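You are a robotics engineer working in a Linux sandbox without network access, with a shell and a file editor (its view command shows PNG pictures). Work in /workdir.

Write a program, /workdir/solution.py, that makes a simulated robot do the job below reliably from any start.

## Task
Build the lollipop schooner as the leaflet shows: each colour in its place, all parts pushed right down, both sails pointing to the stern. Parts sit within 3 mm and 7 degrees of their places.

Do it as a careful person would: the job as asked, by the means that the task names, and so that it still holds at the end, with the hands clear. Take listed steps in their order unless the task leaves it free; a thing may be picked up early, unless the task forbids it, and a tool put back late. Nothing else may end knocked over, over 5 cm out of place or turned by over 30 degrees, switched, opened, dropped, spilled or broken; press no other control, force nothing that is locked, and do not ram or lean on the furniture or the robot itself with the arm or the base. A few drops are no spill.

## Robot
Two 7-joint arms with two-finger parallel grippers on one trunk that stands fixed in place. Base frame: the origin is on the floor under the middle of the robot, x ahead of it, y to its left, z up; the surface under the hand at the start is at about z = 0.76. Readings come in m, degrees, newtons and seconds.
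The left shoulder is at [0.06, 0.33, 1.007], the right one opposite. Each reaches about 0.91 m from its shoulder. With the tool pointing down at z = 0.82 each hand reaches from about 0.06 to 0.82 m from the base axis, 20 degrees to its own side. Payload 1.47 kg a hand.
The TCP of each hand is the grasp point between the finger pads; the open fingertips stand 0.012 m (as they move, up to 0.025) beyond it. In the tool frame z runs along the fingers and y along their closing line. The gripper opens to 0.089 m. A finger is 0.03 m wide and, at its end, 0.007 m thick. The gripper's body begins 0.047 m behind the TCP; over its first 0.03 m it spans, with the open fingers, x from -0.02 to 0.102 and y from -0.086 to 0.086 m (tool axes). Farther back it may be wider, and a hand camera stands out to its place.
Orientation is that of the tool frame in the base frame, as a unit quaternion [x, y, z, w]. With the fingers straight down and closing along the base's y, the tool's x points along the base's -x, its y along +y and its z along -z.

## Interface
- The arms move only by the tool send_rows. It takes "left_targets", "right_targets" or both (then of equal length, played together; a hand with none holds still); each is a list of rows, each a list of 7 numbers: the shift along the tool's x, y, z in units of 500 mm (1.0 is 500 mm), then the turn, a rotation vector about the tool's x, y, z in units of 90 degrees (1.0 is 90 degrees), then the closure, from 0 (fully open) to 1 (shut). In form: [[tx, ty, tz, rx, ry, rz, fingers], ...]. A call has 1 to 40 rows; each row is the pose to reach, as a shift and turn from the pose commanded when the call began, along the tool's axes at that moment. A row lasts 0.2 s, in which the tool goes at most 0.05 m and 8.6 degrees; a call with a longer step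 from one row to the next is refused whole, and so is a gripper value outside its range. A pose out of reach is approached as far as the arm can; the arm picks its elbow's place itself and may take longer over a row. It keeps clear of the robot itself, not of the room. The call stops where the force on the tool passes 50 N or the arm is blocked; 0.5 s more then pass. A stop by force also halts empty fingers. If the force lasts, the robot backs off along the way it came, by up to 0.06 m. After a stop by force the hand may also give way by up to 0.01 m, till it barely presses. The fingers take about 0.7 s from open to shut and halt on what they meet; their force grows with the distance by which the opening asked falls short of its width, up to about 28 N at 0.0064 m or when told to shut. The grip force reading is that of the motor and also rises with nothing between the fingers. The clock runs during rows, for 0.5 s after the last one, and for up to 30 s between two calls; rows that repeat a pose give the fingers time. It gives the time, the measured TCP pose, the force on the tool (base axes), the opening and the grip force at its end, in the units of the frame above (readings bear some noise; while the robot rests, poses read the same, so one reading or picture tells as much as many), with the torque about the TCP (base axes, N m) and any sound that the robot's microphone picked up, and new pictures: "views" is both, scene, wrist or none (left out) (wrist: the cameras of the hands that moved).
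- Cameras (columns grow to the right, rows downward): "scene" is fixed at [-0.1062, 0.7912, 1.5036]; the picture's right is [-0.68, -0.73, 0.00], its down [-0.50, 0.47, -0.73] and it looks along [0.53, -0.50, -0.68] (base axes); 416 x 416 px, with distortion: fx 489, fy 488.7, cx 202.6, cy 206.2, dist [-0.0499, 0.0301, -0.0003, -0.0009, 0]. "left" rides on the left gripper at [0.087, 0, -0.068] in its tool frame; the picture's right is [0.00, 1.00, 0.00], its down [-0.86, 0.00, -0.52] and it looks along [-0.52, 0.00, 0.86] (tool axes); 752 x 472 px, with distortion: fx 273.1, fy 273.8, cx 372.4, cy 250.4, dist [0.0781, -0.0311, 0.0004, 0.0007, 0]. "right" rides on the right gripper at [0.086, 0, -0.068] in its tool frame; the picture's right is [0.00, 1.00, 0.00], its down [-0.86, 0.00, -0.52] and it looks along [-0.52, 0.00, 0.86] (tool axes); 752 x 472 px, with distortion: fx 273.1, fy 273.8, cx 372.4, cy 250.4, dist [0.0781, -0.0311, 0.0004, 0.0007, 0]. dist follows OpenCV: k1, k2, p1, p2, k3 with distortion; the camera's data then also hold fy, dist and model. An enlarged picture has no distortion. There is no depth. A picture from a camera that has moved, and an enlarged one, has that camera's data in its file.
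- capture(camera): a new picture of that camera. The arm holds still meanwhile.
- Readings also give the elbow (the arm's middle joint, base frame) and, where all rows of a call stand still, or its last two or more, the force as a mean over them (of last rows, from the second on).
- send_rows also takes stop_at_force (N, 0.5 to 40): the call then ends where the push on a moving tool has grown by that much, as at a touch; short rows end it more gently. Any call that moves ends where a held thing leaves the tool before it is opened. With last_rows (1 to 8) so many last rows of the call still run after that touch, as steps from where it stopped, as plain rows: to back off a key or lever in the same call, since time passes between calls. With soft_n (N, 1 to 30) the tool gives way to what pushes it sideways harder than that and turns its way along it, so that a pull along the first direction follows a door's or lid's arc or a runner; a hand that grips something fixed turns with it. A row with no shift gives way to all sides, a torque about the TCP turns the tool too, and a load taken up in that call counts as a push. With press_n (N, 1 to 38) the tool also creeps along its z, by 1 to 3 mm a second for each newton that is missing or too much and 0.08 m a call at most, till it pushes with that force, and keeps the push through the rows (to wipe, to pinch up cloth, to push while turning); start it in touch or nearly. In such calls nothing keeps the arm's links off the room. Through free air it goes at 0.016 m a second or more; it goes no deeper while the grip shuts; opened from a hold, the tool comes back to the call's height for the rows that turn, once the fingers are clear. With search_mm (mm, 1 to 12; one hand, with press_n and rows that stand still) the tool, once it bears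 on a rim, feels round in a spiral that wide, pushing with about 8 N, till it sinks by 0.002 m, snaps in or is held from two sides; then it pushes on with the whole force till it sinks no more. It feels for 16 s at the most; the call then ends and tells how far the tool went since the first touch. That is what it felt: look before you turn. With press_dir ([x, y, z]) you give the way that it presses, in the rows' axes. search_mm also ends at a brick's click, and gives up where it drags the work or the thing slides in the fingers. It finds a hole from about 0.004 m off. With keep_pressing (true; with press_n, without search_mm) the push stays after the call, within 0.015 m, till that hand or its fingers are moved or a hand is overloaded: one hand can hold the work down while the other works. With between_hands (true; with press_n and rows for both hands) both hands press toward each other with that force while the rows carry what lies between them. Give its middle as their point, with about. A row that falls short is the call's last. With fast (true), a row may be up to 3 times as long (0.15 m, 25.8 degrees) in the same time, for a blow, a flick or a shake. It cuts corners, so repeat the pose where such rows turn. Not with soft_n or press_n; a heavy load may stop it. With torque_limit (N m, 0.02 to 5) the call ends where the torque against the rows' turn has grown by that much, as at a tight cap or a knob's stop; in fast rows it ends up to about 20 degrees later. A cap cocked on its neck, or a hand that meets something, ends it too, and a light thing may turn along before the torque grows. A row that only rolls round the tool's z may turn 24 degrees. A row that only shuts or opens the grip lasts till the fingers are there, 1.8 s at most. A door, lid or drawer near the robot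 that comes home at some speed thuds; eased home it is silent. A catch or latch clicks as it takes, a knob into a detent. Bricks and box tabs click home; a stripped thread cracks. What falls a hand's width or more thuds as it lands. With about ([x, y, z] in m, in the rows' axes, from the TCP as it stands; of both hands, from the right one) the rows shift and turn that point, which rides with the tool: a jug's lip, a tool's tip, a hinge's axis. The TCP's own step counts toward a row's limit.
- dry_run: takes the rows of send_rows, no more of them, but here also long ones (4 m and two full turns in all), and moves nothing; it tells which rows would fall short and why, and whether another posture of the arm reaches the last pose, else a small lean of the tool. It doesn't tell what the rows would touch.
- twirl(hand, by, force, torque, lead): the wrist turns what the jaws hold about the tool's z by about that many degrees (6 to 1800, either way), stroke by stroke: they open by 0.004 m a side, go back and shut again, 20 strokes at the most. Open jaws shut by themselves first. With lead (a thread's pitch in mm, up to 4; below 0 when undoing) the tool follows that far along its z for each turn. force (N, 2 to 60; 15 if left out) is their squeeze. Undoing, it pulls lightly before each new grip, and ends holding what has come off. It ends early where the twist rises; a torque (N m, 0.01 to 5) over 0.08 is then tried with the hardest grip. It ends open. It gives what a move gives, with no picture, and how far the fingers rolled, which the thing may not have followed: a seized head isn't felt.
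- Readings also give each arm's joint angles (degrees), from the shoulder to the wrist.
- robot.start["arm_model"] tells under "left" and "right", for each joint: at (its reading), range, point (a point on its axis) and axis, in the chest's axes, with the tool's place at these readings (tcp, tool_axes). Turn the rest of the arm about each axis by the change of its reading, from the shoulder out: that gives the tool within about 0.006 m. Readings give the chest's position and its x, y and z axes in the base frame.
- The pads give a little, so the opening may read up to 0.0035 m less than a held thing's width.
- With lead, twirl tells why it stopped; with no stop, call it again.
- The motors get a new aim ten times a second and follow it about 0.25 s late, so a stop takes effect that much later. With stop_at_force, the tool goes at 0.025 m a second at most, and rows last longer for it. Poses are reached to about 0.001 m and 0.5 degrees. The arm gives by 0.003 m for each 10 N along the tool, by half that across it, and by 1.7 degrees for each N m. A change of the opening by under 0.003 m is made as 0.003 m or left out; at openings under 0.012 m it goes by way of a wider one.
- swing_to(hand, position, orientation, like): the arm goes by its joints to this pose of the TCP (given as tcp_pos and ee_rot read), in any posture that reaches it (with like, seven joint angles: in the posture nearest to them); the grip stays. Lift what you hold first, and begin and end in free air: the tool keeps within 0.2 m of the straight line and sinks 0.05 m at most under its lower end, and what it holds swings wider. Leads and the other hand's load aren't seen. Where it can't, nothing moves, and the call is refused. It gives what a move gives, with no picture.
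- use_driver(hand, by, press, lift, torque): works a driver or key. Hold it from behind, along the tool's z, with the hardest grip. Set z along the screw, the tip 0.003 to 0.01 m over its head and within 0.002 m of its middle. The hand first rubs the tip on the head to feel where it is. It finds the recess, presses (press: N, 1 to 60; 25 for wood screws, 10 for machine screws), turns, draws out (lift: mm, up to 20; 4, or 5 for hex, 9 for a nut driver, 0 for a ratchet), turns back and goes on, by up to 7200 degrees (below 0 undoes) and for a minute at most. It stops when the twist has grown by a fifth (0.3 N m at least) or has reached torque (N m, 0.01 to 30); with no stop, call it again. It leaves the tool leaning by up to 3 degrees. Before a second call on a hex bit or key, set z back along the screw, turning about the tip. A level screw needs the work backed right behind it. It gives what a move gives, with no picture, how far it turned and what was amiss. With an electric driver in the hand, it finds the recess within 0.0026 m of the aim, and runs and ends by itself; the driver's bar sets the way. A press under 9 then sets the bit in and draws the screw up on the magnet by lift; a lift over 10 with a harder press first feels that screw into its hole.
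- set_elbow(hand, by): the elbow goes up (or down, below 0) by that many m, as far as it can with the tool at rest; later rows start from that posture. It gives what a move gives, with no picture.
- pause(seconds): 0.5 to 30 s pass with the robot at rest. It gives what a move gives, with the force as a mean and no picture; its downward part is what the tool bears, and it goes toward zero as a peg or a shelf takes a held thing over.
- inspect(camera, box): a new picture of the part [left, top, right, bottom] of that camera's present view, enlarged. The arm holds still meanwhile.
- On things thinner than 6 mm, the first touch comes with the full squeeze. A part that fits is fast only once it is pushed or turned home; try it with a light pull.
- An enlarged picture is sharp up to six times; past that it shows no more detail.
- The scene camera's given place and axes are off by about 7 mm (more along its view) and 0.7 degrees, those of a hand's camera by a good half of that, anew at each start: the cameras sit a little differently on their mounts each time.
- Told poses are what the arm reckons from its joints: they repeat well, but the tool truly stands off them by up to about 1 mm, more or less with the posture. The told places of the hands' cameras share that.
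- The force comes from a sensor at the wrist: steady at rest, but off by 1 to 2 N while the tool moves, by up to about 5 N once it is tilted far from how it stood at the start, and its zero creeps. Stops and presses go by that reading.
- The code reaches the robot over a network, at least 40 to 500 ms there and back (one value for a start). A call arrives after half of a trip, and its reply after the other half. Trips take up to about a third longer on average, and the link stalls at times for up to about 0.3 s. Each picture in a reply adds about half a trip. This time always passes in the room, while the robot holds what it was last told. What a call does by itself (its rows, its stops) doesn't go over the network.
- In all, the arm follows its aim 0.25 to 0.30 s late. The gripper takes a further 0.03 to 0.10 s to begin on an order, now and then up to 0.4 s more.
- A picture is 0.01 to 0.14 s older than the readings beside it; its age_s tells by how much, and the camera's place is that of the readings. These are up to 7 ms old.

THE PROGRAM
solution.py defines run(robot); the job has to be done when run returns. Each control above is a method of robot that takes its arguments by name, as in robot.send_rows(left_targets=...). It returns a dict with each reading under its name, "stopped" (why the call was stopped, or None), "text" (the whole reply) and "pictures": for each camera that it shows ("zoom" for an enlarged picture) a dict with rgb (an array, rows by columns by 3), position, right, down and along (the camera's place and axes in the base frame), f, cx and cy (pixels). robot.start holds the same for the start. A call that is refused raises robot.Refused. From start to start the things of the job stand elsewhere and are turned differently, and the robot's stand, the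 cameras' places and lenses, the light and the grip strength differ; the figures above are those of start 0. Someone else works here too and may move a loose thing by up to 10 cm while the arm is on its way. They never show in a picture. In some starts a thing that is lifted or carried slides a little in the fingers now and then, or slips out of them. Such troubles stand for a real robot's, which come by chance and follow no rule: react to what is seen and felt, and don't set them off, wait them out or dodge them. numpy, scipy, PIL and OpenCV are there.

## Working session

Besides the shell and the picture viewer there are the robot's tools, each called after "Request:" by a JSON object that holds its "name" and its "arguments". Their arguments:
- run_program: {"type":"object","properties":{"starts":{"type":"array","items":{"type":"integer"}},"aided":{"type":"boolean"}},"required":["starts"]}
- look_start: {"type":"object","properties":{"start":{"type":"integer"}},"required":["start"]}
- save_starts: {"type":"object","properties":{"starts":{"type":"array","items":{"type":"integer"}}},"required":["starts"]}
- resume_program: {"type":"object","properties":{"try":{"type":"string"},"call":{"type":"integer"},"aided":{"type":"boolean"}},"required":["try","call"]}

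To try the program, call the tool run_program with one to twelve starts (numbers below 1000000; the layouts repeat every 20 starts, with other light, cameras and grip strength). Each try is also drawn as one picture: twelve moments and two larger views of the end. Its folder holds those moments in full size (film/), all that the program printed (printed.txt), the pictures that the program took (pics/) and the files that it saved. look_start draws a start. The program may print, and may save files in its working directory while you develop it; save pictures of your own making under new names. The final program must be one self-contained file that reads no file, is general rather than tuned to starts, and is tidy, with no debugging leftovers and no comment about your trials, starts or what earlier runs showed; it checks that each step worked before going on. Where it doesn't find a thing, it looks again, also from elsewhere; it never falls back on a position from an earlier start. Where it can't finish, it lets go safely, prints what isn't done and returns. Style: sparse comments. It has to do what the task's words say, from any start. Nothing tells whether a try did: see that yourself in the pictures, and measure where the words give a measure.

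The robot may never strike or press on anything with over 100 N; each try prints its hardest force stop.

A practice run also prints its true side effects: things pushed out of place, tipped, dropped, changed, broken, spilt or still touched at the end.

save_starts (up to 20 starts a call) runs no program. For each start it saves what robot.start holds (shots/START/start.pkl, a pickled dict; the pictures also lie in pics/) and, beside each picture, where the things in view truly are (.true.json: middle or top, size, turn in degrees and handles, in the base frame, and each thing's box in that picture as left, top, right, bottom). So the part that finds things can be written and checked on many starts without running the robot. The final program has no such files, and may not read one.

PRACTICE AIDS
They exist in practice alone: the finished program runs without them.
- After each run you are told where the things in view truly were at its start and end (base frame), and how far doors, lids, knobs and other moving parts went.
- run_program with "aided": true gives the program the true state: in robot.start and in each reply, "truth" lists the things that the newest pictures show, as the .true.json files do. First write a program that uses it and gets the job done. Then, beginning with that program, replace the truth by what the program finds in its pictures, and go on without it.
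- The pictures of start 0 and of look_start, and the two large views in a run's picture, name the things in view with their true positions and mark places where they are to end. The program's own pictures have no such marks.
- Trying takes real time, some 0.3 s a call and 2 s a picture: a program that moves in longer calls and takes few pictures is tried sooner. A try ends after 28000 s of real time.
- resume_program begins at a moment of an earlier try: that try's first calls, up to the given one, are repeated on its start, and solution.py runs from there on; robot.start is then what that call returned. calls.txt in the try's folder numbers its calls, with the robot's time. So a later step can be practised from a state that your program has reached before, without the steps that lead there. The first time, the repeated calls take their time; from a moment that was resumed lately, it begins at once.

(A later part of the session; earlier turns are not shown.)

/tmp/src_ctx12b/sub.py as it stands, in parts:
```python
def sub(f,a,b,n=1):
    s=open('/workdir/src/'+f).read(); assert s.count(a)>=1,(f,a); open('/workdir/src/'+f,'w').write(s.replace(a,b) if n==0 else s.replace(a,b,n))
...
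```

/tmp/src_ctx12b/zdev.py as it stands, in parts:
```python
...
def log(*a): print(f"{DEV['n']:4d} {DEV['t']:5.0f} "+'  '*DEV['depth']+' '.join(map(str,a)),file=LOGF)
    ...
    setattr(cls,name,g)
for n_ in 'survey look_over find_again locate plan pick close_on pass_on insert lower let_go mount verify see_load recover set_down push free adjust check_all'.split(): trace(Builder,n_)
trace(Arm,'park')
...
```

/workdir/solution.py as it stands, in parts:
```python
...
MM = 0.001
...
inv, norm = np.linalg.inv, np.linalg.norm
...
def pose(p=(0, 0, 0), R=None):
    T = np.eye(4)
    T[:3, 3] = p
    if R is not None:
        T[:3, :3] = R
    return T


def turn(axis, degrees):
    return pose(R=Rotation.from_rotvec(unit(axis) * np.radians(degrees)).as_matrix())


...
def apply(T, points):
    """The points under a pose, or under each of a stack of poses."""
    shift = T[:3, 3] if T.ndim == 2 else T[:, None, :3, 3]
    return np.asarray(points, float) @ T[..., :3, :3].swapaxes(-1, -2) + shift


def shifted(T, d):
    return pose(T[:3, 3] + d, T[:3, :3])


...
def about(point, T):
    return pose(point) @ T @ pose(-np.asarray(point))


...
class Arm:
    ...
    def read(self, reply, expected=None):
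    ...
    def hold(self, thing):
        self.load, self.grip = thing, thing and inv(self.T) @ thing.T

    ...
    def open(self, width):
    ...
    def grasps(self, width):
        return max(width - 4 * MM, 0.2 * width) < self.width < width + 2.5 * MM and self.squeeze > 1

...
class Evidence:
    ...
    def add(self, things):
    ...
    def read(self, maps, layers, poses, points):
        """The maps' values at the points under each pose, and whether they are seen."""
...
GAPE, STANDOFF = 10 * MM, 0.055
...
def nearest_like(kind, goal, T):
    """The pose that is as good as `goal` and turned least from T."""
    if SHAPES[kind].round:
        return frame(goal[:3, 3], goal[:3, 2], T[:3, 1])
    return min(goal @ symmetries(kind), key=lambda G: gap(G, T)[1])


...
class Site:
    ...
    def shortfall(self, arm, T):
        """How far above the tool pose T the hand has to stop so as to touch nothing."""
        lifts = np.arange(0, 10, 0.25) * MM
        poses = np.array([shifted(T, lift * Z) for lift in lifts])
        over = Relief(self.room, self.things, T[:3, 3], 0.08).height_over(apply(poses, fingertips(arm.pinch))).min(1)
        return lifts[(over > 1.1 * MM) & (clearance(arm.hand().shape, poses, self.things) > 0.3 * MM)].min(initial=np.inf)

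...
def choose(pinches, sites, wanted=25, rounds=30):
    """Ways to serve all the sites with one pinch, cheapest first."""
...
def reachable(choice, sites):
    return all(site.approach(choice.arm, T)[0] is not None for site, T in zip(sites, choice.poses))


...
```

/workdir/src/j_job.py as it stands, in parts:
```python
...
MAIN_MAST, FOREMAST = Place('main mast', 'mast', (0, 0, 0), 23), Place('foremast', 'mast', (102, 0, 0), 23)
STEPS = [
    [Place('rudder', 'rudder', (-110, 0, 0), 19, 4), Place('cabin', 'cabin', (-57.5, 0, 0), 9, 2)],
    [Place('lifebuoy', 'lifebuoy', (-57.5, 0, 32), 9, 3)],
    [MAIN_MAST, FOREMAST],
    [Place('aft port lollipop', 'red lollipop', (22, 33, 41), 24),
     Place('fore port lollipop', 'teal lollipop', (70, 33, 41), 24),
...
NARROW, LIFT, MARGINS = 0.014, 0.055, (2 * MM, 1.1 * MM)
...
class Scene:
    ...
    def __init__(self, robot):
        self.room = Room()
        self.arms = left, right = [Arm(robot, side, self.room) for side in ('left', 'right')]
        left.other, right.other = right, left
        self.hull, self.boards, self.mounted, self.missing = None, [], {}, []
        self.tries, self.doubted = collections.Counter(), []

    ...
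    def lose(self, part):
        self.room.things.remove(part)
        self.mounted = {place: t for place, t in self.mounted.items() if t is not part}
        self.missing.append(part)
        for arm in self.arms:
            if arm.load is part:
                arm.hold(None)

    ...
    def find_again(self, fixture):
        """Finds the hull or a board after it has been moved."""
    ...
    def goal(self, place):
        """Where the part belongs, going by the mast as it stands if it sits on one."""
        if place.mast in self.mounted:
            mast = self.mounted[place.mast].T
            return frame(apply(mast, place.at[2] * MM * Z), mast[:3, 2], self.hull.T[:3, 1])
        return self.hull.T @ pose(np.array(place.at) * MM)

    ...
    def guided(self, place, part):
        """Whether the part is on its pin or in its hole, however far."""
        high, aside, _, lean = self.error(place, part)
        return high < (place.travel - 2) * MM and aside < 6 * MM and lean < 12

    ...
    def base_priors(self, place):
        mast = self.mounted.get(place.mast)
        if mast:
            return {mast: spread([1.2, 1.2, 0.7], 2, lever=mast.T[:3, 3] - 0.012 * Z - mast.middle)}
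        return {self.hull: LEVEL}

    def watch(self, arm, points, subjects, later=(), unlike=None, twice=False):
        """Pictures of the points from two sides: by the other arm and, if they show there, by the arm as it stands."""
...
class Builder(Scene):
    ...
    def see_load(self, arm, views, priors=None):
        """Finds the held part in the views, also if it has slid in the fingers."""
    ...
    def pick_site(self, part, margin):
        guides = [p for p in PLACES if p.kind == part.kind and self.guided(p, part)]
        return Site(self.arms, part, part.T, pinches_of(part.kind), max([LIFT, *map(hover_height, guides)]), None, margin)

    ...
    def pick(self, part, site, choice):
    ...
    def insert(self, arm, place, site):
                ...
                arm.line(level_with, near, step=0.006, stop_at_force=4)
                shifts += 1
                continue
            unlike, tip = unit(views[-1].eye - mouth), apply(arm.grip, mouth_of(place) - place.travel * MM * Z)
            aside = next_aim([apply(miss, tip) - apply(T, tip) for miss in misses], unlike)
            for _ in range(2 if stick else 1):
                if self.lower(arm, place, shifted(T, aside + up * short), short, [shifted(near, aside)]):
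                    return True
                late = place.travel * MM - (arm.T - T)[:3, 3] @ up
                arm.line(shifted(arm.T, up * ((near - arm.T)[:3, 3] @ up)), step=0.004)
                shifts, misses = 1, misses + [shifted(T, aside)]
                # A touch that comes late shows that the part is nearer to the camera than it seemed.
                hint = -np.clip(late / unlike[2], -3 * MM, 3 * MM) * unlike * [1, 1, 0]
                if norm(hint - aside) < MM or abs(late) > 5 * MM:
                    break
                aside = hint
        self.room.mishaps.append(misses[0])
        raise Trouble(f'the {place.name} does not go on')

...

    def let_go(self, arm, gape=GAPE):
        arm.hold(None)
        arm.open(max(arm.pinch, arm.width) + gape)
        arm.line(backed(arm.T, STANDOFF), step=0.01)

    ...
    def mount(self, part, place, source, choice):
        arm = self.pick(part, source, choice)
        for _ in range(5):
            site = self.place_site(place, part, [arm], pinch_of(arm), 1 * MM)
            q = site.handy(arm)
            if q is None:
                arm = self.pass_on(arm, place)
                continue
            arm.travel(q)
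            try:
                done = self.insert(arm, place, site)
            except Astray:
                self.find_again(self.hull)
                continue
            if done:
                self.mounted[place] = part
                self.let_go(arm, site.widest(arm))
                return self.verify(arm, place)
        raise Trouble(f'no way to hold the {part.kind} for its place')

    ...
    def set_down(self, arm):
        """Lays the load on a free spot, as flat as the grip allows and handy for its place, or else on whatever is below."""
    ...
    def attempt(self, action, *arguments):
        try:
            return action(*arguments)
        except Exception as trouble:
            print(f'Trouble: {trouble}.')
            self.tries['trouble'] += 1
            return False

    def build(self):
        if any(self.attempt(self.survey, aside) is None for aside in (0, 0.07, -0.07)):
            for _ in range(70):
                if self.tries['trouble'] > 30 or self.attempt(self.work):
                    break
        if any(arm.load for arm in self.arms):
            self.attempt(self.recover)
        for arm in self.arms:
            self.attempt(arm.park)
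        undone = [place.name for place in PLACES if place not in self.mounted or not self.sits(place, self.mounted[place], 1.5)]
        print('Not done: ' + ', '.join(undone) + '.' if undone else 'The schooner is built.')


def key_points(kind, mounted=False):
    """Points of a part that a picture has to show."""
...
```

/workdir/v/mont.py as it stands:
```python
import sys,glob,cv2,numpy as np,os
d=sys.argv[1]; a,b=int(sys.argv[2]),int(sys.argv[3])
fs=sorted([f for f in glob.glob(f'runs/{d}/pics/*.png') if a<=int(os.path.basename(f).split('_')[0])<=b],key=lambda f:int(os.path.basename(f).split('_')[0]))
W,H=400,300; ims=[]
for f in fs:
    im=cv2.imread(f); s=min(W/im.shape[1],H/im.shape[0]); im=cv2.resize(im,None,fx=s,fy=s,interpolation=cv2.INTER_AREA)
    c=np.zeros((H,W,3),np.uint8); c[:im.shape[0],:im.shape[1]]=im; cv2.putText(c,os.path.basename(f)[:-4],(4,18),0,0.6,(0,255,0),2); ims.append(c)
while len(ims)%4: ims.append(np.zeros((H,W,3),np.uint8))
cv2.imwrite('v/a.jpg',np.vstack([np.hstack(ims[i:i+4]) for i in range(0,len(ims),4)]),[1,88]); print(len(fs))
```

```bash
cd /workdir; python3 v/mont.py 053_start208 259 316; cp v/a.jpg v/b.jpg;  python3 v/mont.py 053_start208 463 503
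```

```text
11
12
```

View /workdir/v/b.jpg

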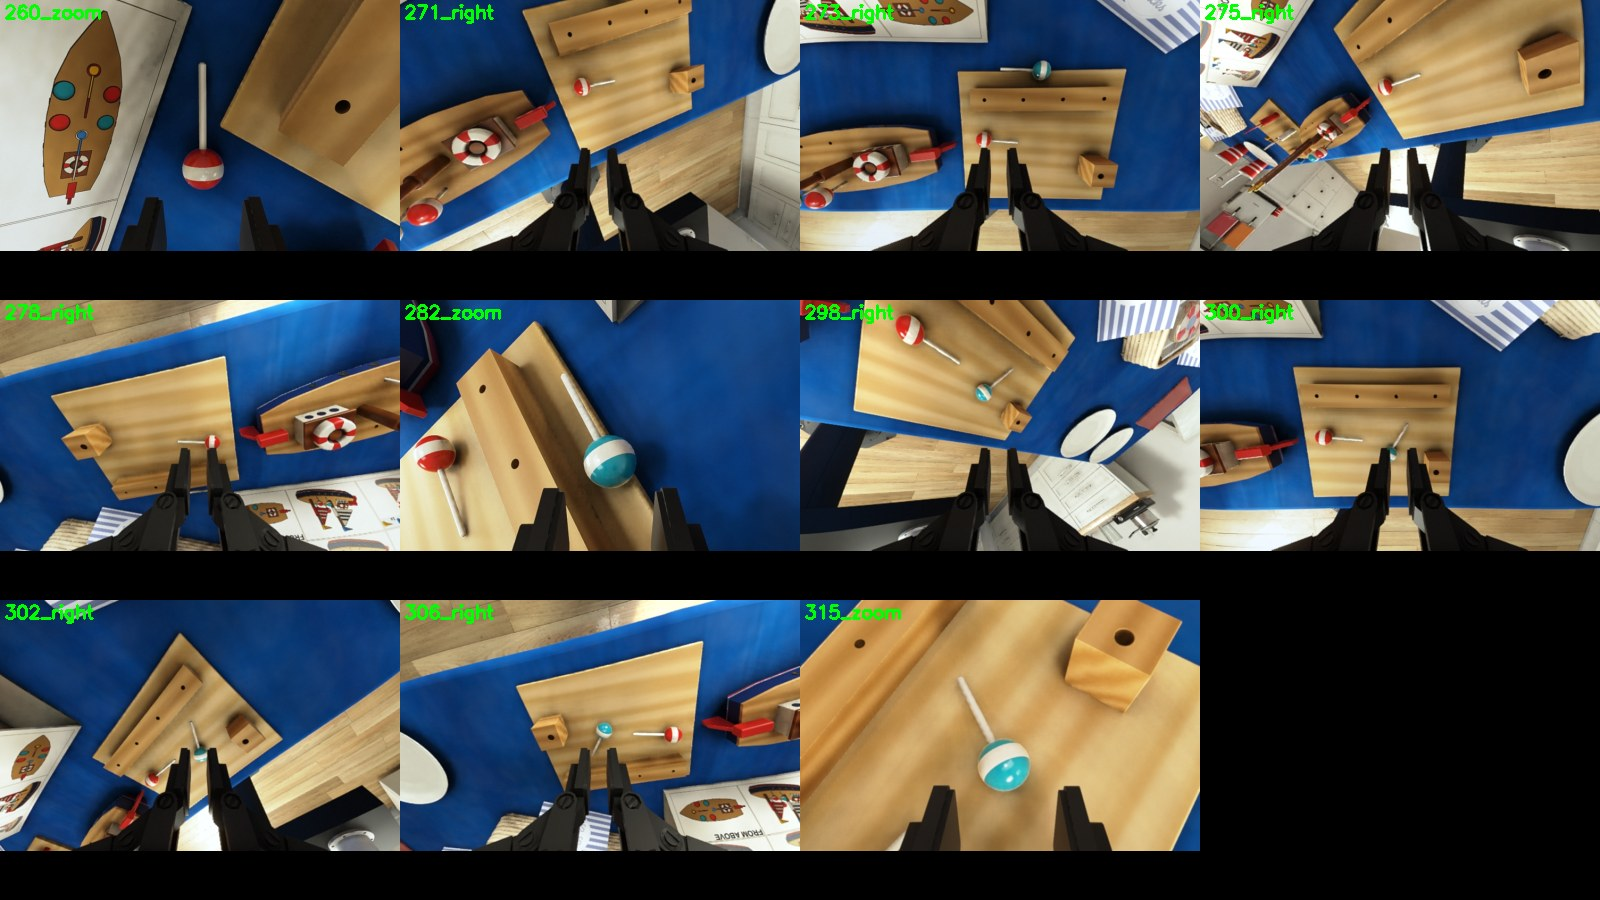

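View /workdir/v/a.jpg

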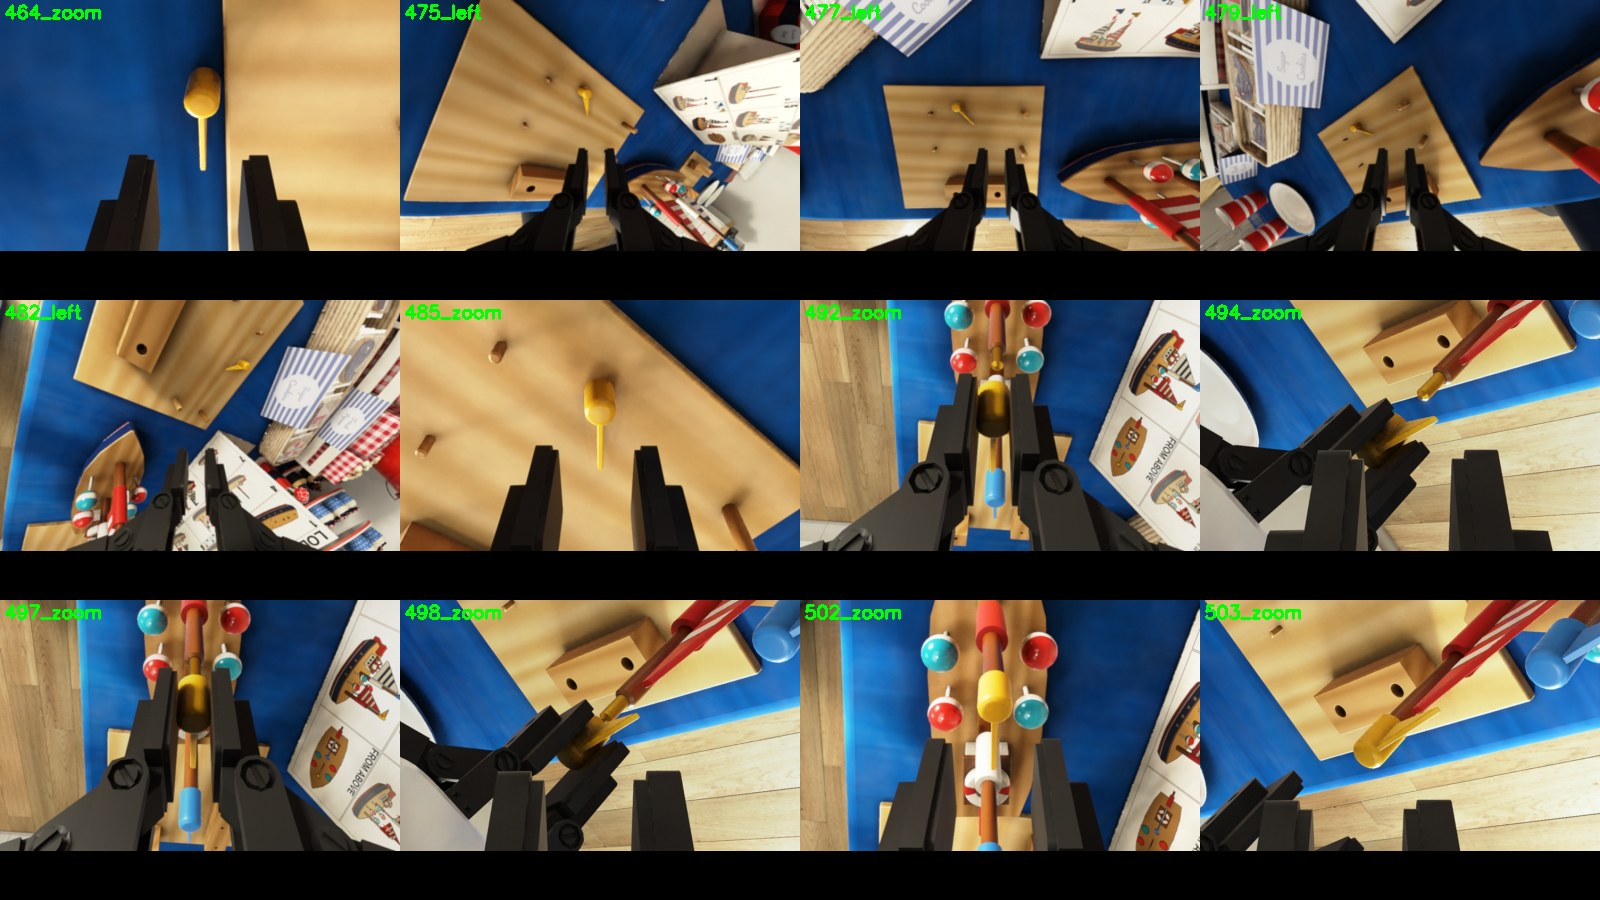

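```bash
cd /workdir; cp -r src /tmp/src_ctx13a; cp solution.py /tmp/solution_053.py; tail -22 src/zdev.py; cat src/sub.py; grep -n "def shortfall" -B45 -A22 src/i_plan.py
```

```text
Arm.back_out=back_out
class Cap(BaseException): pass
_attempt=Builder.attempt
def attempt(s,*a):
    if s.tries['trouble']>=DEV.get('cap',5) or time.time()-DEV['t0']>2600: log('CAP'); dump(); raise Cap()
    def guarded(*b):
        try: return a[0](*b)
        except Trouble: raise
        except Exception: log('CRASH',traceback.format_exc()); dump(); raise
    return _attempt(s,guarded,*a[1:])
Builder.attempt=attempt
def run(robot):
    try:
        if 'left' not in robot.start.get('pictures',{}) or 'right' not in robot.start['pictures']:
            robot.start['pictures']={c:robot.capture(camera=c)['pictures'][c] for c in ('left','right')}
        B=Builder(Spy(robot))
        if os.path.exists('/workdir/hook.py'): exec(open('/workdir/hook.py').read(),dict(globals(),B=B,robot=robot))
        else: B.build()
    except Cap: print('CAP')
    except BaseException: log(traceback.format_exc()); print(traceback.format_exc()[-600:])
    log('END real',round(time.time()-DEV['t0']),'cpu',round(time.process_time()))
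    print('calls',DEV['n'],'time',round(DEV['t']),'real',round(time.time()-DEV['t0']),'cpu',round(time.process_time()))
def sub(f,a,b,n=1):
    s=open('/workdir/src/'+f).read(); assert s.count(a)>=1,(f,a); open('/workdir/src/'+f,'w').write(s.replace(a,b) if n==0 else s.replace(a,b,n))
def between(f,a,b,new):
    s=open('/workdir/src/'+f).read(); i=s.index(a); j=s.index(b,i+1) if b else len(s); open('/workdir/src/'+f,'w').write(s[:i]+new+s[j:])
105-        _, firsts, self.attitude[k] = np.unique(keys, return_index=True, return_inverse=True)
106-        self.strain = np.array([[0.4 * arm.chain.postures(P, 10)[1].min(initial=np.inf) for P in poses[k][firsts]] + [np.inf]
107-                                for arm in arms])
108-        self.tried = np.zeros(self.strain.shape, bool)
109-        self.extra = np.full(cost.shape, np.nan)
110-        self.doubt = np.zeros((pinches.families.max() + 1, cost.shape[1]))
111-
112-    def costs(self):
113-        extra = np.where(np.isnan(self.extra), self.doubt[self.pinches.families], self.extra)
114-        return self.rough + self.strain[:, self.attitude] + extra
115-
116-    def crowding(self, poses, width):
117-        """What it costs that the hand comes near other things, shut and lifting or open and backing off."""
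118-        shut, wide = hand_shape(round(width, 4)), hand_shape(round(width + self.gape, 4))
119-        stages = [(wide, -share * STANDOFF * poses[:, :3, 2], 1 + 3 * share) for share in (0, 0.35, 0.7, 1)]
120-        stages += [(shut, share * self.lift * Z, 1 + share) for share in (0, 0.3, 0.6, 1)]
121-        room, things = np.full(len(poses), 0.008), self.things + [self.arms[0].realm, self.arms[0].other.realm]
122-        for shape, shifts, need in stages:
123-            k = room >= self.margin
124-            P = moved(poses, shifts)[k]
125-            room[k] = np.minimum(room[k], self.room.clearance(shape, P, things, 0.008 * need) / need + 0.5 * MM)
126-        k = room >= self.margin
127-        room[k] *= clearance(wide, poses[k], [self.part], 0.002) > 0.0003
128-        return np.where(room >= self.margin, 0.003 / np.maximum(room, self.margin) - 0.375, np.inf)
129-
130-    def check(self, a, i, j):
131-        """The true costs of arms a with pinches i in their symmetric forms j."""
132-        new, attitudes = np.isnan(self.extra[i, j]), self.attitude[i, j]
133-        for width in np.unique(self.pinches.widths[i[new]]):
134-            k = new & (self.pinches.widths[i] == width)
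135-            self.extra[i[k], j[k]] = extra = self.crowding(self.poses[i[k], j[k]], width)
136-            np.add.at(self.doubt, (self.pinches.families[i[k]], j[k]), np.where(np.isinf(extra), 0.1, 0.15))
137-        for k in np.flatnonzero(np.isfinite(self.extra[i, j])):
138-            key = a[k], attitudes[k]
139-            if not self.tried[key]:
140-                self.tried[key] = True
141-                self.strain[key] = 0.4 * self.approach(self.arms[a[k]], self.poses[i[k], j[k]])[1]
142-        return self.rough[i, j] + self.strain[a, attitudes] + self.extra[i, j]
143-
144-    def approach(self, arm, T, near=None):
145-        """A posture from which the arm can do its straight moves round the tool pose T, and its cost."""
146-        stops = [backed(T, STANDOFF), T, shifted(T, self.lift * Z)]
147-        first, *others = stops[::-1] if self.leaving else stops
148-        return arm.posture(first, self.things + [arm.foot, arm.other.realm], others, near)
149-
150:    def shortfall(self, arm, T):
151-        """How far above the tool pose T the hand has to stop so as to touch nothing."""
152-        lifts = np.arange(0, 10, 0.25) * MM
153-        poses = np.array([shifted(T, lift * Z) for lift in lifts])
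154-        over = Relief(self.room, self.things, T[:3, 3], 0.08).height_over(apply(poses, fingertips(arm.pinch))).min(1)
155-        return lifts[(over > 1.1 * MM) & (clearance(arm.hand().shape, poses, self.things) > 0.3 * MM)].min(initial=np.inf)
156-
157-    def widest(self, arm):
158-        """How much the hand can open where it stands."""
159-        for gape in (GAPE, 0.7 * GAPE):
160-            if clearance(arm.hand(width=arm.pinch + gape).shape, arm.T[None], self.things)[0] > MM:
161-                return gape
162-        return self.gape
163-
164-    def handy(self, arm):
165-        """For the one pinch that the arm has: the best posture to begin from."""
166-        j = np.flatnonzero(np.isfinite(self.costs()[0, 0]))
167-        costs = self.check(0 * j, 0 * j, j)
168-        options = [(cost, *self.approach(arm, self.poses[0, k], arm.q)) for cost, k in zip(costs, j) if np.isfinite(cost)]
169-        return min(options, key=lambda o: o[0] + 0.3 * o[2], default=(0, None))[1]
170-
171-
172-def choose(pinches, sites, wanted=25, rounds=30):
```

```bash
cd /workdir; cat src/h_search.py
```

```text
# ---------------------------------------------------------------- finding parts

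KEY_COLOURS = {'rudder': RED, 'cabin': BROWN, 'lifebuoy': RED, 'mast': BROWN, 'red lollipop': RED, 'teal lollipop': TEAL,
               'white sail': WHITE, 'red sail': RED, 'blue pennant': BLUE, 'yellow pennant': YELLOW}
MATCH, PENNANT_ENDS = 2.8, ((0, -1), (21, 1))
WAYS = np.array([level(137.5 * k, np.degrees(np.arcsin(k / 75 - 0.993))) for k in range(150)])


class Evidence:
    """What a view says for or against each colour, over and above the things known so far."""

    def __init__(self, view, room, things, corners):
        self.view = view
        uv, depth = view.project(corners)
        low, high = np.clip([uv.min(0), uv.max(0)], [[0, 0], [8, 8]], [view.size - 9, view.size - 1])
        step = max(1.0, 0.5 * MM * view.f[0] / max(depth.mean(), 0.05))
        self.shape = ((high - low)[::-1] / step / 2).astype(int).clip(2) * 2
        self.per_mm = view.f[0] * MM / max(depth.mean(), 0.05) / step
        uv = low + step * np.indices(self.shape)[::-1].transpose(1, 2, 0)
        self.K = np.vstack([np.column_stack([np.diag(view.f), view.centre - low]) / step + 0.5 * np.outer([1, 1], Z), Z])
        rgb = sample(cv2.GaussianBlur(view.rgb, (0, 0), 0.4 * step), uv)
        self.chance, self.glare = COLOURS[view.cells(rgb)], rgb.min(2) > 215
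        self.rays = view.rays(uv[::2, ::2] + step / 2)
        self.far = (room.table - view.eye[2]) / np.minimum(self.rays[:, 2], -1e-3)
        spot = view.eye + self.rays * self.far[:, None]
        self.colour = np.where((room.depth(spot) > -0.004) | (spot[:, 0] < room.front), ANY, CLOTH)
        self.add(list(things) + view.hands)

    def add(self, things):
        def spread_out(values):
            return values.reshape(self.shape // 2).repeat(2, 0).repeat(2, 1)

        for thing in things:
            thing.cast(self.view.eye, self.rays, self.far, self.colour)
        self.depth = spread_out(self.far * (self.rays @ self.view.T[:3, 2])).astype(np.float32)
        colour = spread_out(self.colour)
        self.expected = np.where(colour == ANY, 0.4, np.take_along_axis(self.chance, colour[..., None], 2)[..., 0])

    def maps(self, colours, blur, size):
        """Evidence for each colour; patches wider than `size` don't count."""
        maps, window = [], np.ones((int(size / MM * self.per_mm) | 1,) * 2, np.uint8)
        for colour in colours:
            chance = np.ascontiguousarray(self.chance[..., colour])
            wide = cv2.morphologyEx(cv2.blur(cv2.dilate(chance, None), (5, 5)), cv2.MORPH_OPEN, window)
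            ratio = (0.03 + 0.95 * chance) / (0.06 + 0.95 * np.maximum(self.expected, wide))
            maps.append(cv2.GaussianBlur(np.log(np.maximum(ratio, 0.7 * self.glare)), (0, 0), blur * self.per_mm))
        return np.array(maps, np.float32)

    def read(self, maps, layers, poses, points):
        """The maps' values at the points under each pose, and whether they are seen."""
        M = (self.K @ (inv(self.view.T) @ poses)[:, :3]).astype(np.float32)
        x, y, z = (M[:, :, :3] @ points.T.astype(np.float32) + M[:, :, 3:]).transpose(1, 0, 2)
        z = np.maximum(z, 0.01)
        x, y = x / z, y / z
        seen = (x >= 0) & (y >= 0) & (x < self.shape[1]) & (y < self.shape[0])
        pixel = (y.astype(np.int32) * self.shape[1] + x.astype(np.int32)) * seen
        seen &= z < self.depth.ravel()[pixel] + 2 * MM
        return maps.ravel()[pixel + layers * self.depth.size] * seen, seen


@functools.cache
class Model:
    """What the search needs to know of a kind of part: spots on its surface, and how it tends to lie."""

    def __init__(self, kind):
        self.shape = shape = SHAPES[kind]
        skin = RNG.permutation(shape.skin[shape.skin[:, 6] != ANY])
        self.area, skin = len(skin) * (shape.grain / MM) ** 2, skin[:400]
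        gaps, order = np.ones(len(skin)), []
        for _ in skin:
            order.append(gaps.argmax())
            gaps = np.minimum(gaps, norm((skin - skin[order[-1]])[:, :6] * np.repeat([1, 2 * MM], 3), axis=1))
        self.skin = skin = skin[order]
        self.bare = np.empty((len(WAYS), len(skin)), np.float32)
        for k, way in enumerate(WAYS):
            far = norm(skin[:, :3] - way, axis=1) - 1.5 * MM
            self.bare[k] = ~shape.cast(way, unit(skin[:, :3] - way), far, np.zeros(len(skin), int))
        self.centre = np.average([p.middle for p in shape.pieces], 0, [p.hull.volume for p in shape.pieces])
        planes = ConvexHull(shape.corners - self.centre).equations
        anyhow = Rotation.random(1000, 1)
        downs = anyhow.apply(Z)
        for _ in range(30):
            downs = planes[(downs @ planes[:, :3].T / planes[:, 3]).argmin(1), :3]
        self.rests = downs.copy()
        downs[::3] = -Z
        self.downs = np.unique(downs[:45].round(2), axis=0)
        resting = Rotation.from_matrix([aligning(down, -Z)[:3, :3] for down in downs])
        resting = Rotation.from_rotvec(RNG.uniform(0, 2 * np.pi, (1000, 1)) * Z) * resting
        leaning = Rotation.from_rotvec(RNG.normal(0, 0.25, (1000, 3))) * resting
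        self.turns = Rotation.concatenate([resting, resting, leaning, anyhow[:500]]).as_matrix()
        self.rim = shape.corners[np.unique((shape.corners @ WAYS[::2].T).argmax(0))]


class Search:
    """Looks for parts round a place, by trying poses against the colours in several views."""

    def __init__(self, room, views, centre, radius, known, aloft=False):
        self.room, self.views, self.known, self.rejected = room, views, list(known), []
        self.low = np.r_[centre[:2] - radius, centre[2] - radius if aloft else room.table]
        self.high = np.r_[centre[:2] + radius, centre[2] + radius if aloft else room.table + 0.12]
        corners = np.array(box(*zip(self.low - [0.04, 0.04, 0], self.high + [0.04, 0.04, 0.1])))
        self.evidence = [Evidence(view, room, known, corners) for view in views]
        self.base = None if aloft else Relief(room, known, centre, radius + 0.1)

    def scorer(self, kind, blur, count):
        """A function that gives, for poses, the evidence (summed over square millimetres) and the area seen."""
        model = Model(kind)
        skin = model.skin[:count]
        colours, layers = np.unique(skin[:, 6].astype(int), return_inverse=True)
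        maps = [e.maps(colours, blur, 1.3 * model.shape.radius) + 0.3 * blur for e in self.evidence]

        def score(poses):
            total, visible = np.zeros(len(poses)), np.zeros(len(poses))
            for e, m in zip(self.evidence, maps):
                way = np.einsum('nij,ni->nj', poses[:, :3, :3], unit(e.view.eye - apply(poses, [model.centre])[:, 0]))
                facing = np.maximum(way @ skin[:, 3:6].T, 0).astype(np.float32) * model.bare[(way @ WAYS.T).argmax(1), :count]
                values, seen = e.read(m, layers, poses, skin[:, :3])
                total += (facing * values).sum(1)
                visible += (facing * seen).sum(1)
            return total * model.area / len(skin), visible * model.area / len(skin)

        return score

    def strangeness(self, kind, poses):
        """A penalty for poses that are sunk, afloat, unsteady or out of place."""
        if self.base is None:
            return np.zeros(len(poses))
        model = Model(kind)
        over = self.base.height_over(apply(poses, model.rim)).min(1) / MM
        off = np.maximum(self.room.depth(poses[:, :3, 3]), self.room.front - poses[:, 0, 3])
        steady = (-poses[:, 2, :3] @ model.downs.T).max(1)
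        return model.area * len(self.views) * (
            np.clip(-over - 2, 0, 10) / 8 + np.clip(over - 3, 0, 20) / 100 + np.clip(off / 0.05 - 0.4, 0, 1)
            + np.minimum(0.1 * np.sqrt(np.abs(1 - steady)), 0.04) + 0.02 * (poses[:, 2, 2] < 0.9))

    def guesses(self, kind, count):
        model, colour = Model(kind), KEY_COLOURS[kind]
        cell = 0.006 if self.high[0] - self.low[0] > 0.25 else 0.004
        voxels = np.mgrid[tuple(slice(a + 0.004, b, cell) for a, b in zip(self.low, self.high))].reshape(3, -1).T
        maps = [e.maps([colour], 1.5, 1.3 * model.shape.radius) for e in self.evidence]
        heat = sum(e.read(m, 0, np.eye(4)[None], voxels)[0][0] for e, m in zip(self.evidence, maps))
        for thing in (t for t in self.rejected if t.kind == kind and t.support < 0.45):
            heat[norm(voxels - thing.middle, axis=1) < 0.06] = 0
        odds = np.maximum(heat - 0.4 * max(heat.max(), 0), 0).astype(float) ** 3 + 1e-12
        spots = voxels[RNG.choice(len(voxels), count, p=odds / odds.sum())]
        anchors = RNG.choice(model.skin[model.skin[:, 6] == colour], count)
        poses = np.tile(np.eye(4), (count, 1, 1))
        poses[:, :3, :3] = RNG.choice(model.turns, count)
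        poses[:, :3, 3] = spots - np.einsum('nij,nj->ni', poses[:, :3, :3], anchors[:, :3] - 2 * MM * anchors[:, 3:6])
        poses[:, 2, 3] -= self.base.height_over(apply(poses, model.rim)).min(1) * (RNG.random(count) < 0.8)
        seats = [t.T @ pose(np.array(p) * MM) @ turn(Z, a) for t in self.known for name, p in SEATS.get(t.kind, [])
                 if name in kind for a in range(0, 360, 10)]
        return np.concatenate([poses, np.reshape(seats, (-1, 4, 4))])

    def best(self, kind, poses):
        """Improves the most promising poses step by step; gives the one that fits best as a thing."""
        model = Model(kind)
        centre, radius = model.centre, model.shape.radius
        probes = centre + radius * np.eye(4, 3)[2 * model.shape.round:]
        for blur, count, stages in ((2, 60, [(160, 3), (90, 2.2)]), (1, 150, [(50, 1.8), (30, 1.3), (16, 1)]),
                                    (0.5, 400, [(10, 0.7), (8, 0.4), (6, 0)])):
            score = self.scorer(kind, blur, count)
            for keep, size in stages:
                total = score(poses)[0] - self.strangeness(kind, poses)
                order = np.argsort(-total)[:40 * keep]
                marks, chosen, free = apply(poses[order], probes), [], np.ones(len(order), bool)
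                while free.any() and len(chosen) < keep:
                    chosen.append(free.argmax())
                    free &= norm(marks - marks[chosen[-1]], axis=2).max(1) > (0.09 - 0.02 * size) * radius ** 0.5
                tries = 30 if size else 1
                poses, total = poses[order[chosen]].repeat(tries, 0), total[order[chosen]]
                steps = RNG.normal(size=(len(poses), 6)) * size * MM * RNG.uniform(0.3, 1.3, (len(poses), 1))
                steps[::tries] = steps[1::2, 2:5] = 0
                arms = poses[:, :3, :3] @ centre
                poses[:, :3, :3] = Rotation.from_rotvec(steps[:, 3:] / (0.4 * radius)).as_matrix() @ poses[:, :3, :3]
                poses[:, :3, 3] += steps[:, :3] + arms - poses[:, :3, :3] @ centre
        things = [Thing(kind, T) for T in poses[total >= total[0] - 0.3 * abs(total[0])]]
        for thing in things:
            fit({thing: spread(2, 8)}, self.views, self.known, (3, 2, 1.5), steady=True)
        poses = np.array([thing.T for thing in things])
        for thing, total, visible, penalty in zip(things, *score(poses), self.strangeness(kind, poses)):
            thing.quality = (total - 0.2 * visible) / MATCH / max(visible, 0.3 * model.area)
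            thing.score = max(total - 0.2 * visible - penalty, 0.1 * total) * thing.support ** 3
        return max(things, key=lambda t: t.score)

    def find(self, kinds, hints=()):
        """As many of the listed parts as the views show."""
        missing, found = list(kinds), []
        while missing:
            options = []
            for kind in sorted(set(missing)):
                former = [t.T for t in hints if t.kind == kind]
                options.append(self.best(kind, np.concatenate([self.guesses(kind, 8000), np.reshape(former, (-1, 4, 4))])))
            options.sort(key=lambda t: -t.score)
            hints, taken = list(hints) + [t for t in options if t.support > 0.45], []
            for thing in options:
                if thing.quality < 0.15 or thing.support < 0.5 or thing.quality + thing.support < 0.85:
                    self.rejected.append(thing)
                    if sum(t.kind == thing.kind for t in self.rejected) > 3 and not taken:
                        missing = [kind for kind in missing if kind != thing.kind]
                elif all(clearance(thing.shape, thing.T[None], [t])[0] > 0.006 for t in taken):
                    taken.append(thing)
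                    missing.remove(thing.kind)
            for e in self.evidence:
                e.add(taken)
            found += taken
            self.known += taken
        return found


def turn_over(thing, views, scene):
    """A pennant has nearly the same outline either way up: turns it over if the dark hole shows at its other end."""
    if 'pennant' not in thing.kind:
        return False
    ring, others, doubt = np.array([level(a) for a in range(0, 360, 30)]), [t for t in scene if t is not thing], 0
    for view, (z, outward) in itertools.product(views, PENNANT_ENDS):
        points = apply(thing.T, MM * np.vstack([r * ring + z * Z for r in (1, 2.6, 5.3)]))
        facing = outward * thing.T[:3, 2] @ unit(view.eye - points[0])
        if facing > 0.35 and view.sees(points, others, 3).all():
            light = np.log(sample(view.rgb, view.project(points)[0]).sum(1) + 30).reshape(3, -1).mean(1)
            doubt += outward * facing * (np.clip(light[2] - light[:2].mean(), 0, 0.4) - 0.17)
    if doubt > 0.05:
        thing.T = thing.T @ about(10.5 * MM * Z, turn(X, 180))
    return doubt > 0.05
```

```bash
cd /workdir; python3 - <<'E'
exec(open('/workdir/src/sub.py').read())
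f='j_job.py'
sub(f,"""                late = place.travel * MM - (arm.T - T)[:3, 3] @ up
""","""                late = place.travel * MM - (arm.T - T)[:3, 3] @ up
                if 'sail' in part.kind and late > 20 * MM and self.ease_down(arm, place, site):
                    return True
""")
sub(f,"""    def let_go(self, arm, gape=GAPE):
""","""    def ease_down(self, arm, place, site):
        \"\"\"Straightens and lowers a sail that binds, as pulling back would lift the mast. Gives False if it is not on it.\"\"\"
        part, priors = arm.load, self.base_priors(place)
        later = [nearest_like(part.kind, self.goal(place), part.T) @ inv(arm.grip)]
        views = self.watch(arm, apply(part.T, key_points(part.kind)), [part, *priors], later)
        if arm.grasps(arm.pinch) and self.see_load(arm, views, priors):
            arm.hold(part)
            if not self.guided(place, part):
                return False
            T, up = nearest_like(part.kind, self.goal(place), part.T) @ inv(arm.grip), self.goal(place)[:3, 2]
            short, straight = min(site.shortfall(arm, T), 15 * MM), shifted(T, up * ((arm.T - T)[:3, 3] @ up))
            self.lower(arm, place, shifted(T, up * short), short, [straight])
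        return True

    def let_go(self, arm, gape=GAPE):
""")
sub(f,"""        arm = self.pick(part, source, choice)
        for _ in range(5):
""","""        arm, astray = self.pick(part, source, choice), False
        for _ in range(5):
""")
sub(f,"""            except Astray:
                self.find_again(self.hull)
                continue
""","""            except Astray:
                if astray and place.mast in self.mounted:
                    self.lose(self.mounted[place.mast])
                    raise
                astray = True
                self.find_again(self.hull)
                continue
""")
sub(f,"self.tries, self.doubted = collections.Counter(), []","self.tries, self.doubted, self.troubles = collections.Counter(), [], []")
sub(f,"""            self.tries['trouble'] += 1
            return False
""","""            self.troubles.append(str(trouble))
            return False

    def hopeless(self):
        return len(self.troubles) > 30 or any(self.troubles.count(trouble) > 7 for trouble in self.troubles)
""")
sub(f,"if self.tries['trouble'] > 30 or self.attempt(self.work):","if self.hopeless() or self.attempt(self.work):")
sub('zdev.py',"s.tries['trouble']>=","len(s.troubles)>=")
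sub('zdev.py',"insert lower let_go","insert ease_down lower let_go")
E
cat > hook.py <<'E'
STEPS[:]=[STEPS[2],STEPS[4]]
B.attempt(B.survey,0)
for _ in range(6):
    if FOREMAST in B.mounted and MAIN_MAST in B.mounted: break
    B.attempt(B.work)
seen=set(); _l=B.lower
def lower(arm,place,T,short=0,via=()):
    if 'sail' in place.kind and place not in seen:
        seen.add(place)
        G=B.goal(place); p=apply(arm.T@arm.grip,0*Z); R=pose(R=G[:3,:3])@turn(Y,5*(1 if len(seen)==1 else -1))@pose(R=G[:3,:3].T)
        f=lambda T: about(apply(T@arm.grip,0*Z),R)@T
        log('TILTED')
        return _l(arm,place,f(T),short,[f(v) for v in via])
    return _l(arm,place,T,short,via)
B.lower=lower
mast=B.mounted.pop(FOREMAST); T0=mast.T
site=B.pick_site(mast,MARGINS[0])
c=next(c for c in choose(site.pinches,[site])[:30] if reachable(c,[site]))
B.set_down(B.pick(mast,site,c))
B.missing.remove(mast); mast.T=T0; B.room.things.append(mast); B.mounted[FOREMAST]=mast
log('MAST TAKEN')
for _ in range(12):
    if all(p in B.mounted for s in STEPS for p in s): break
    B.attempt(B.work)
print([p.name for p in B.mounted])
E
./build.sh src/zdev.py; python3 -c "import ast;ast.parse(open('solution.py').read())"; rm -f log.txt
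```

```text
(no output)
```

Request:
{"name": "run_program", "arguments": {"starts": [205,182,186], "aided": true}}

```text
start 205: the program ran to its end; ended at 477 s after 245 calls; force stops 0; side effects: none; picture: runs/054_start205/film.png
truly, at the start (base frame, m): boat hull middle [0.553, 0.074, 0.789], turned 5.0 degrees; mast middle [0.492, 0.385, 0.867], turned -90.0 degrees; red sail middle [0.637, 0.297, 0.817], turned -90.0 degrees; yellow pennant middle [0.467, 0.432, 0.779], turned 173.0 degrees; mast middle [0.492, 0.31, 0.867], turned -90.0 degrees; white sail middle [0.572, 0.307, 0.817], turned -90.0 degrees; blue pennant middle [0.413, 0.288, 0.764], turned 51.0 degrees; red lollipop middle [0.591, -0.142, 0.774], turned 178.0 degrees; teal lollipop middle [0.712, -0.221, 0.769], turned -153.0 degrees; teal lollipop middle [0.725, -0.283, 0.769], turned 83.0 degrees; red lollipop middle [0.595, -0.277, 0.782], turned 180.0 degrees; white cabin middle [0.465, -0.171, 0.786], turned -149.0 degrees; small lifebuoy middle [0.574, -0.377, 0.775], turned 15.0 degrees; red rudder middle [0.458, -0.317, 0.775], turned -78.0 degrees; lollipop board middle [0.562, -0.265, 0.785], turned -90.0 degrees; rigging board middle [0.562, 0.365, 0.782], turned -90.0 degrees
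truly, at the end (base frame, m): boat hull middle [0.553, 0.074, 0.789], turned 5.0 degrees; mast middle [0.526, 0.072, 0.881], turned -118.0 degrees; red sail middle [0.595, 0.078, 0.904], turned 5.0 degrees; yellow pennant middle [0.468, 0.432, 0.779], turned 173.0 degrees; mast middle [0.627, 0.081, 0.881], turned 129.0 degrees; white sail middle [0.483, 0.068, 0.903], turned 5.0 degrees; blue pennant middle [0.413, 0.288, 0.764], turned 51.0 degrees; red lollipop middle [0.591, -0.142, 0.774], turned 178.0 degrees; teal lollipop middle [0.712, -0.221, 0.769], turned -153.0 degrees; teal lollipop middle [0.725, -0.283, 0.769], turned 83.0 degrees; red lollipop middle [0.595, -0.277, 0.782], turned 180.0 degrees; white cabin middle [0.465, -0.171, 0.786], turned -149.0 degrees; small lifebuoy middle [0.574, -0.377, 0.775], turned 15.0 degrees; red rudder middle [0.458, -0.317, 0.775], turned -78.0 degrees; rigging board middle [0.562, 0.365, 0.782], turned -90.0 degrees; schooner leaflet middle [0.82, 0.03, 0.893], turned -90.0 degrees
Trouble: the place of the foresail is not to be seen.
['main mast', 'mainsail', 'foremast', 'foresail']
calls 245 time 477 real 550 cpu 74

start 182: the program ran to its end; ended at 1078 s after 469 calls; force stops 0; side effects: none; picture: runs/054_start182/film.png
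truly, at the start (base frame, m): boat hull middle [0.497, 0.251, 0.789], turned -102.0 degrees; mast middle [0.418, 0.584, 0.867], turned -89.0 degrees; red sail middle [0.565, 0.5, 0.817], turned -89.0 degrees; yellow pennant middle [0.442, 0.453, 0.779], turned 44.0 degrees; mast middle [0.42, 0.509, 0.867], turned -89.0 degrees; white sail middle [0.5, 0.508, 0.817], turned -89.0 degrees; blue pennant middle [0.449, 0.585, 0.779], turned 101.0 degrees; red lollipop middle [0.618, 0.041, 0.782], turned -174.0 degrees; teal lollipop middle [0.548, -0.026, 0.782], turned 7.0 degrees; teal lollipop middle [0.558, -0.181, 0.782], turned -143.0 degrees; red lollipop middle [0.621, -0.117, 0.79], turned 167.0 degrees; white cabin middle [0.379, 0.036, 0.783], turned 94.0 degrees; small lifebuoy middle [0.421, -0.083, 0.775], turned 166.0 degrees; red rudder middle [0.509, 0.058, 0.774], turned 4.0 degrees; lollipop board middle [0.512, -0.065, 0.785], turned -90.0 degrees; rigging board middle [0.489, 0.565, 0.782], turned -89.0 degrees
truly, at the end (base frame, m): boat hull middle [0.497, 0.251, 0.789], turned -102.0 degrees; mast middle [0.503, 0.277, 0.881], turned -136.0 degrees; red sail middle [0.412, 0.355, 0.808], turned 87.0 degrees; yellow pennant middle [0.442, 0.453, 0.779], turned 44.0 degrees; mast middle [0.091, 0.157, 0.053], turned 77.0 degrees; white sail middle [0.511, 0.319, 0.903], turned -102.0 degrees; blue pennant middle [0.449, 0.585, 0.779], turned 101.0 degrees; red lollipop middle [0.618, 0.041, 0.782], turned -174.0 degrees; teal lollipop middle [0.548, -0.026, 0.782], turned 7.0 degrees; teal lollipop middle [0.558, -0.181, 0.782], turned -143.0 degrees; red lollipop middle [0.621, -0.117, 0.79], turned 167.0 degrees; white cabin middle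 [0.379, 0.036, 0.783], turned 94.0 degrees; small lifebuoy middle [0.421, -0.083, 0.775], turned 166.0 degrees; red rudder middle [0.509, 0.058, 0.774], turned 4.0 degrees; side plate middle [0.48, -0.49, 0.77], turned -90.0 degrees; rigging board middle [0.489, 0.565, 0.782], turned -89.0 degrees
Trouble: the place of the foresail is not to be seen.
Trouble: the foremast does not sit right.
Trouble: the mast is nowhere to be seen.
Trouble: the mast is nowhere to be seen.
Trouble: the mast is nowhere to be seen.
CAP
calls 469 time 1077 real 1248 cpu 278

start 186: the program ran to its end; ended at 427 s after 248 calls; force stops 0; side effects: none; picture: runs/054_start186/film.png
truly, at the start (base frame, m): boat hull middle [0.454, 0.104, 0.789], turned -173.0 degrees; mast middle [0.38, 0.364, 0.867], turned -86.0 degrees; red sail middle [0.531, 0.287, 0.817], turned -86.0 degrees; yellow pennant middle [0.423, 0.371, 0.779], turned 81.0 degrees; mast middle [0.385, 0.29, 0.867], turned -86.0 degrees; white sail middle [0.465, 0.292, 0.817], turned -86.0 degrees; blue pennant middle [0.407, 0.468, 0.779], turned 76.0 degrees; red lollipop middle [0.493, -0.161, 0.782], turned 178.0 degrees; teal lollipop middle [0.496, -0.244, 0.782], turned -164.0 degrees; teal lollipop middle [0.574, -0.356, 0.782], turned 161.0 degrees; red lollipop middle [0.536, -0.294, 0.811], turned -90.0 degrees; white cabin middle [0.346, -0.367, 0.786], turned -22.0 degrees; small lifebuoy middle [0.37, -0.169, 0.775], turned 61.0 degrees; red rudder middle [0.575, -0.264, 0.775], turned 138.0 degrees; rigging board middle [0.452, 0.349, 0.782], turned -86.0 degrees; lollipop board middle [0.462, -0.265, 0.785], turned -90.0 degrees
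truly, at the end (base frame, m): boat hull middle [0.454, 0.104, 0.789], turned -173.0 degrees; mast middle [0.481, 0.107, 0.881], turned -115.0 degrees; red sail middle [0.41, 0.097, 0.904], turned -174.0 degrees; yellow pennant middle [0.423, 0.371, 0.779], turned 81.0 degrees; mast middle [0.378, 0.094, 0.881], turned -61.0 degrees; white sail middle [0.523, 0.113, 0.903], turned -172.0 degrees; blue pennant middle [0.407, 0.468, 0.779], turned 76.0 degrees; red lollipop middle [0.493, -0.161, 0.782], turned 178.0 degrees; teal lollipop middle [0.496, -0.244, 0.782], turned -164.0 degrees; teal lollipop middle [0.574, -0.356, 0.782], turned 161.0 degrees; red lollipop middle [0.536, -0.294, 0.811], turned -90.0 degrees; white cabin middle [0.346, -0.367, 0.786], turned -22.0 degrees; small lifebuoy middle [0.37, -0.169, 0.775], turned 61.0 degrees; red rudder middle [0.575, -0.264, 0.775], turned 138.0 degrees; schooner leaflet middle [0.72, 0.03, 0.893], turned -90.0 degrees; lollipop board middle [0.462, -0.265, 0.785], turned -90.0 degrees
Trouble: the place of the foresail is not to be seen.
['main mast', 'mainsail', 'foremast', 'foresail']
calls 248 time 427 real 514 cpu 72
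```

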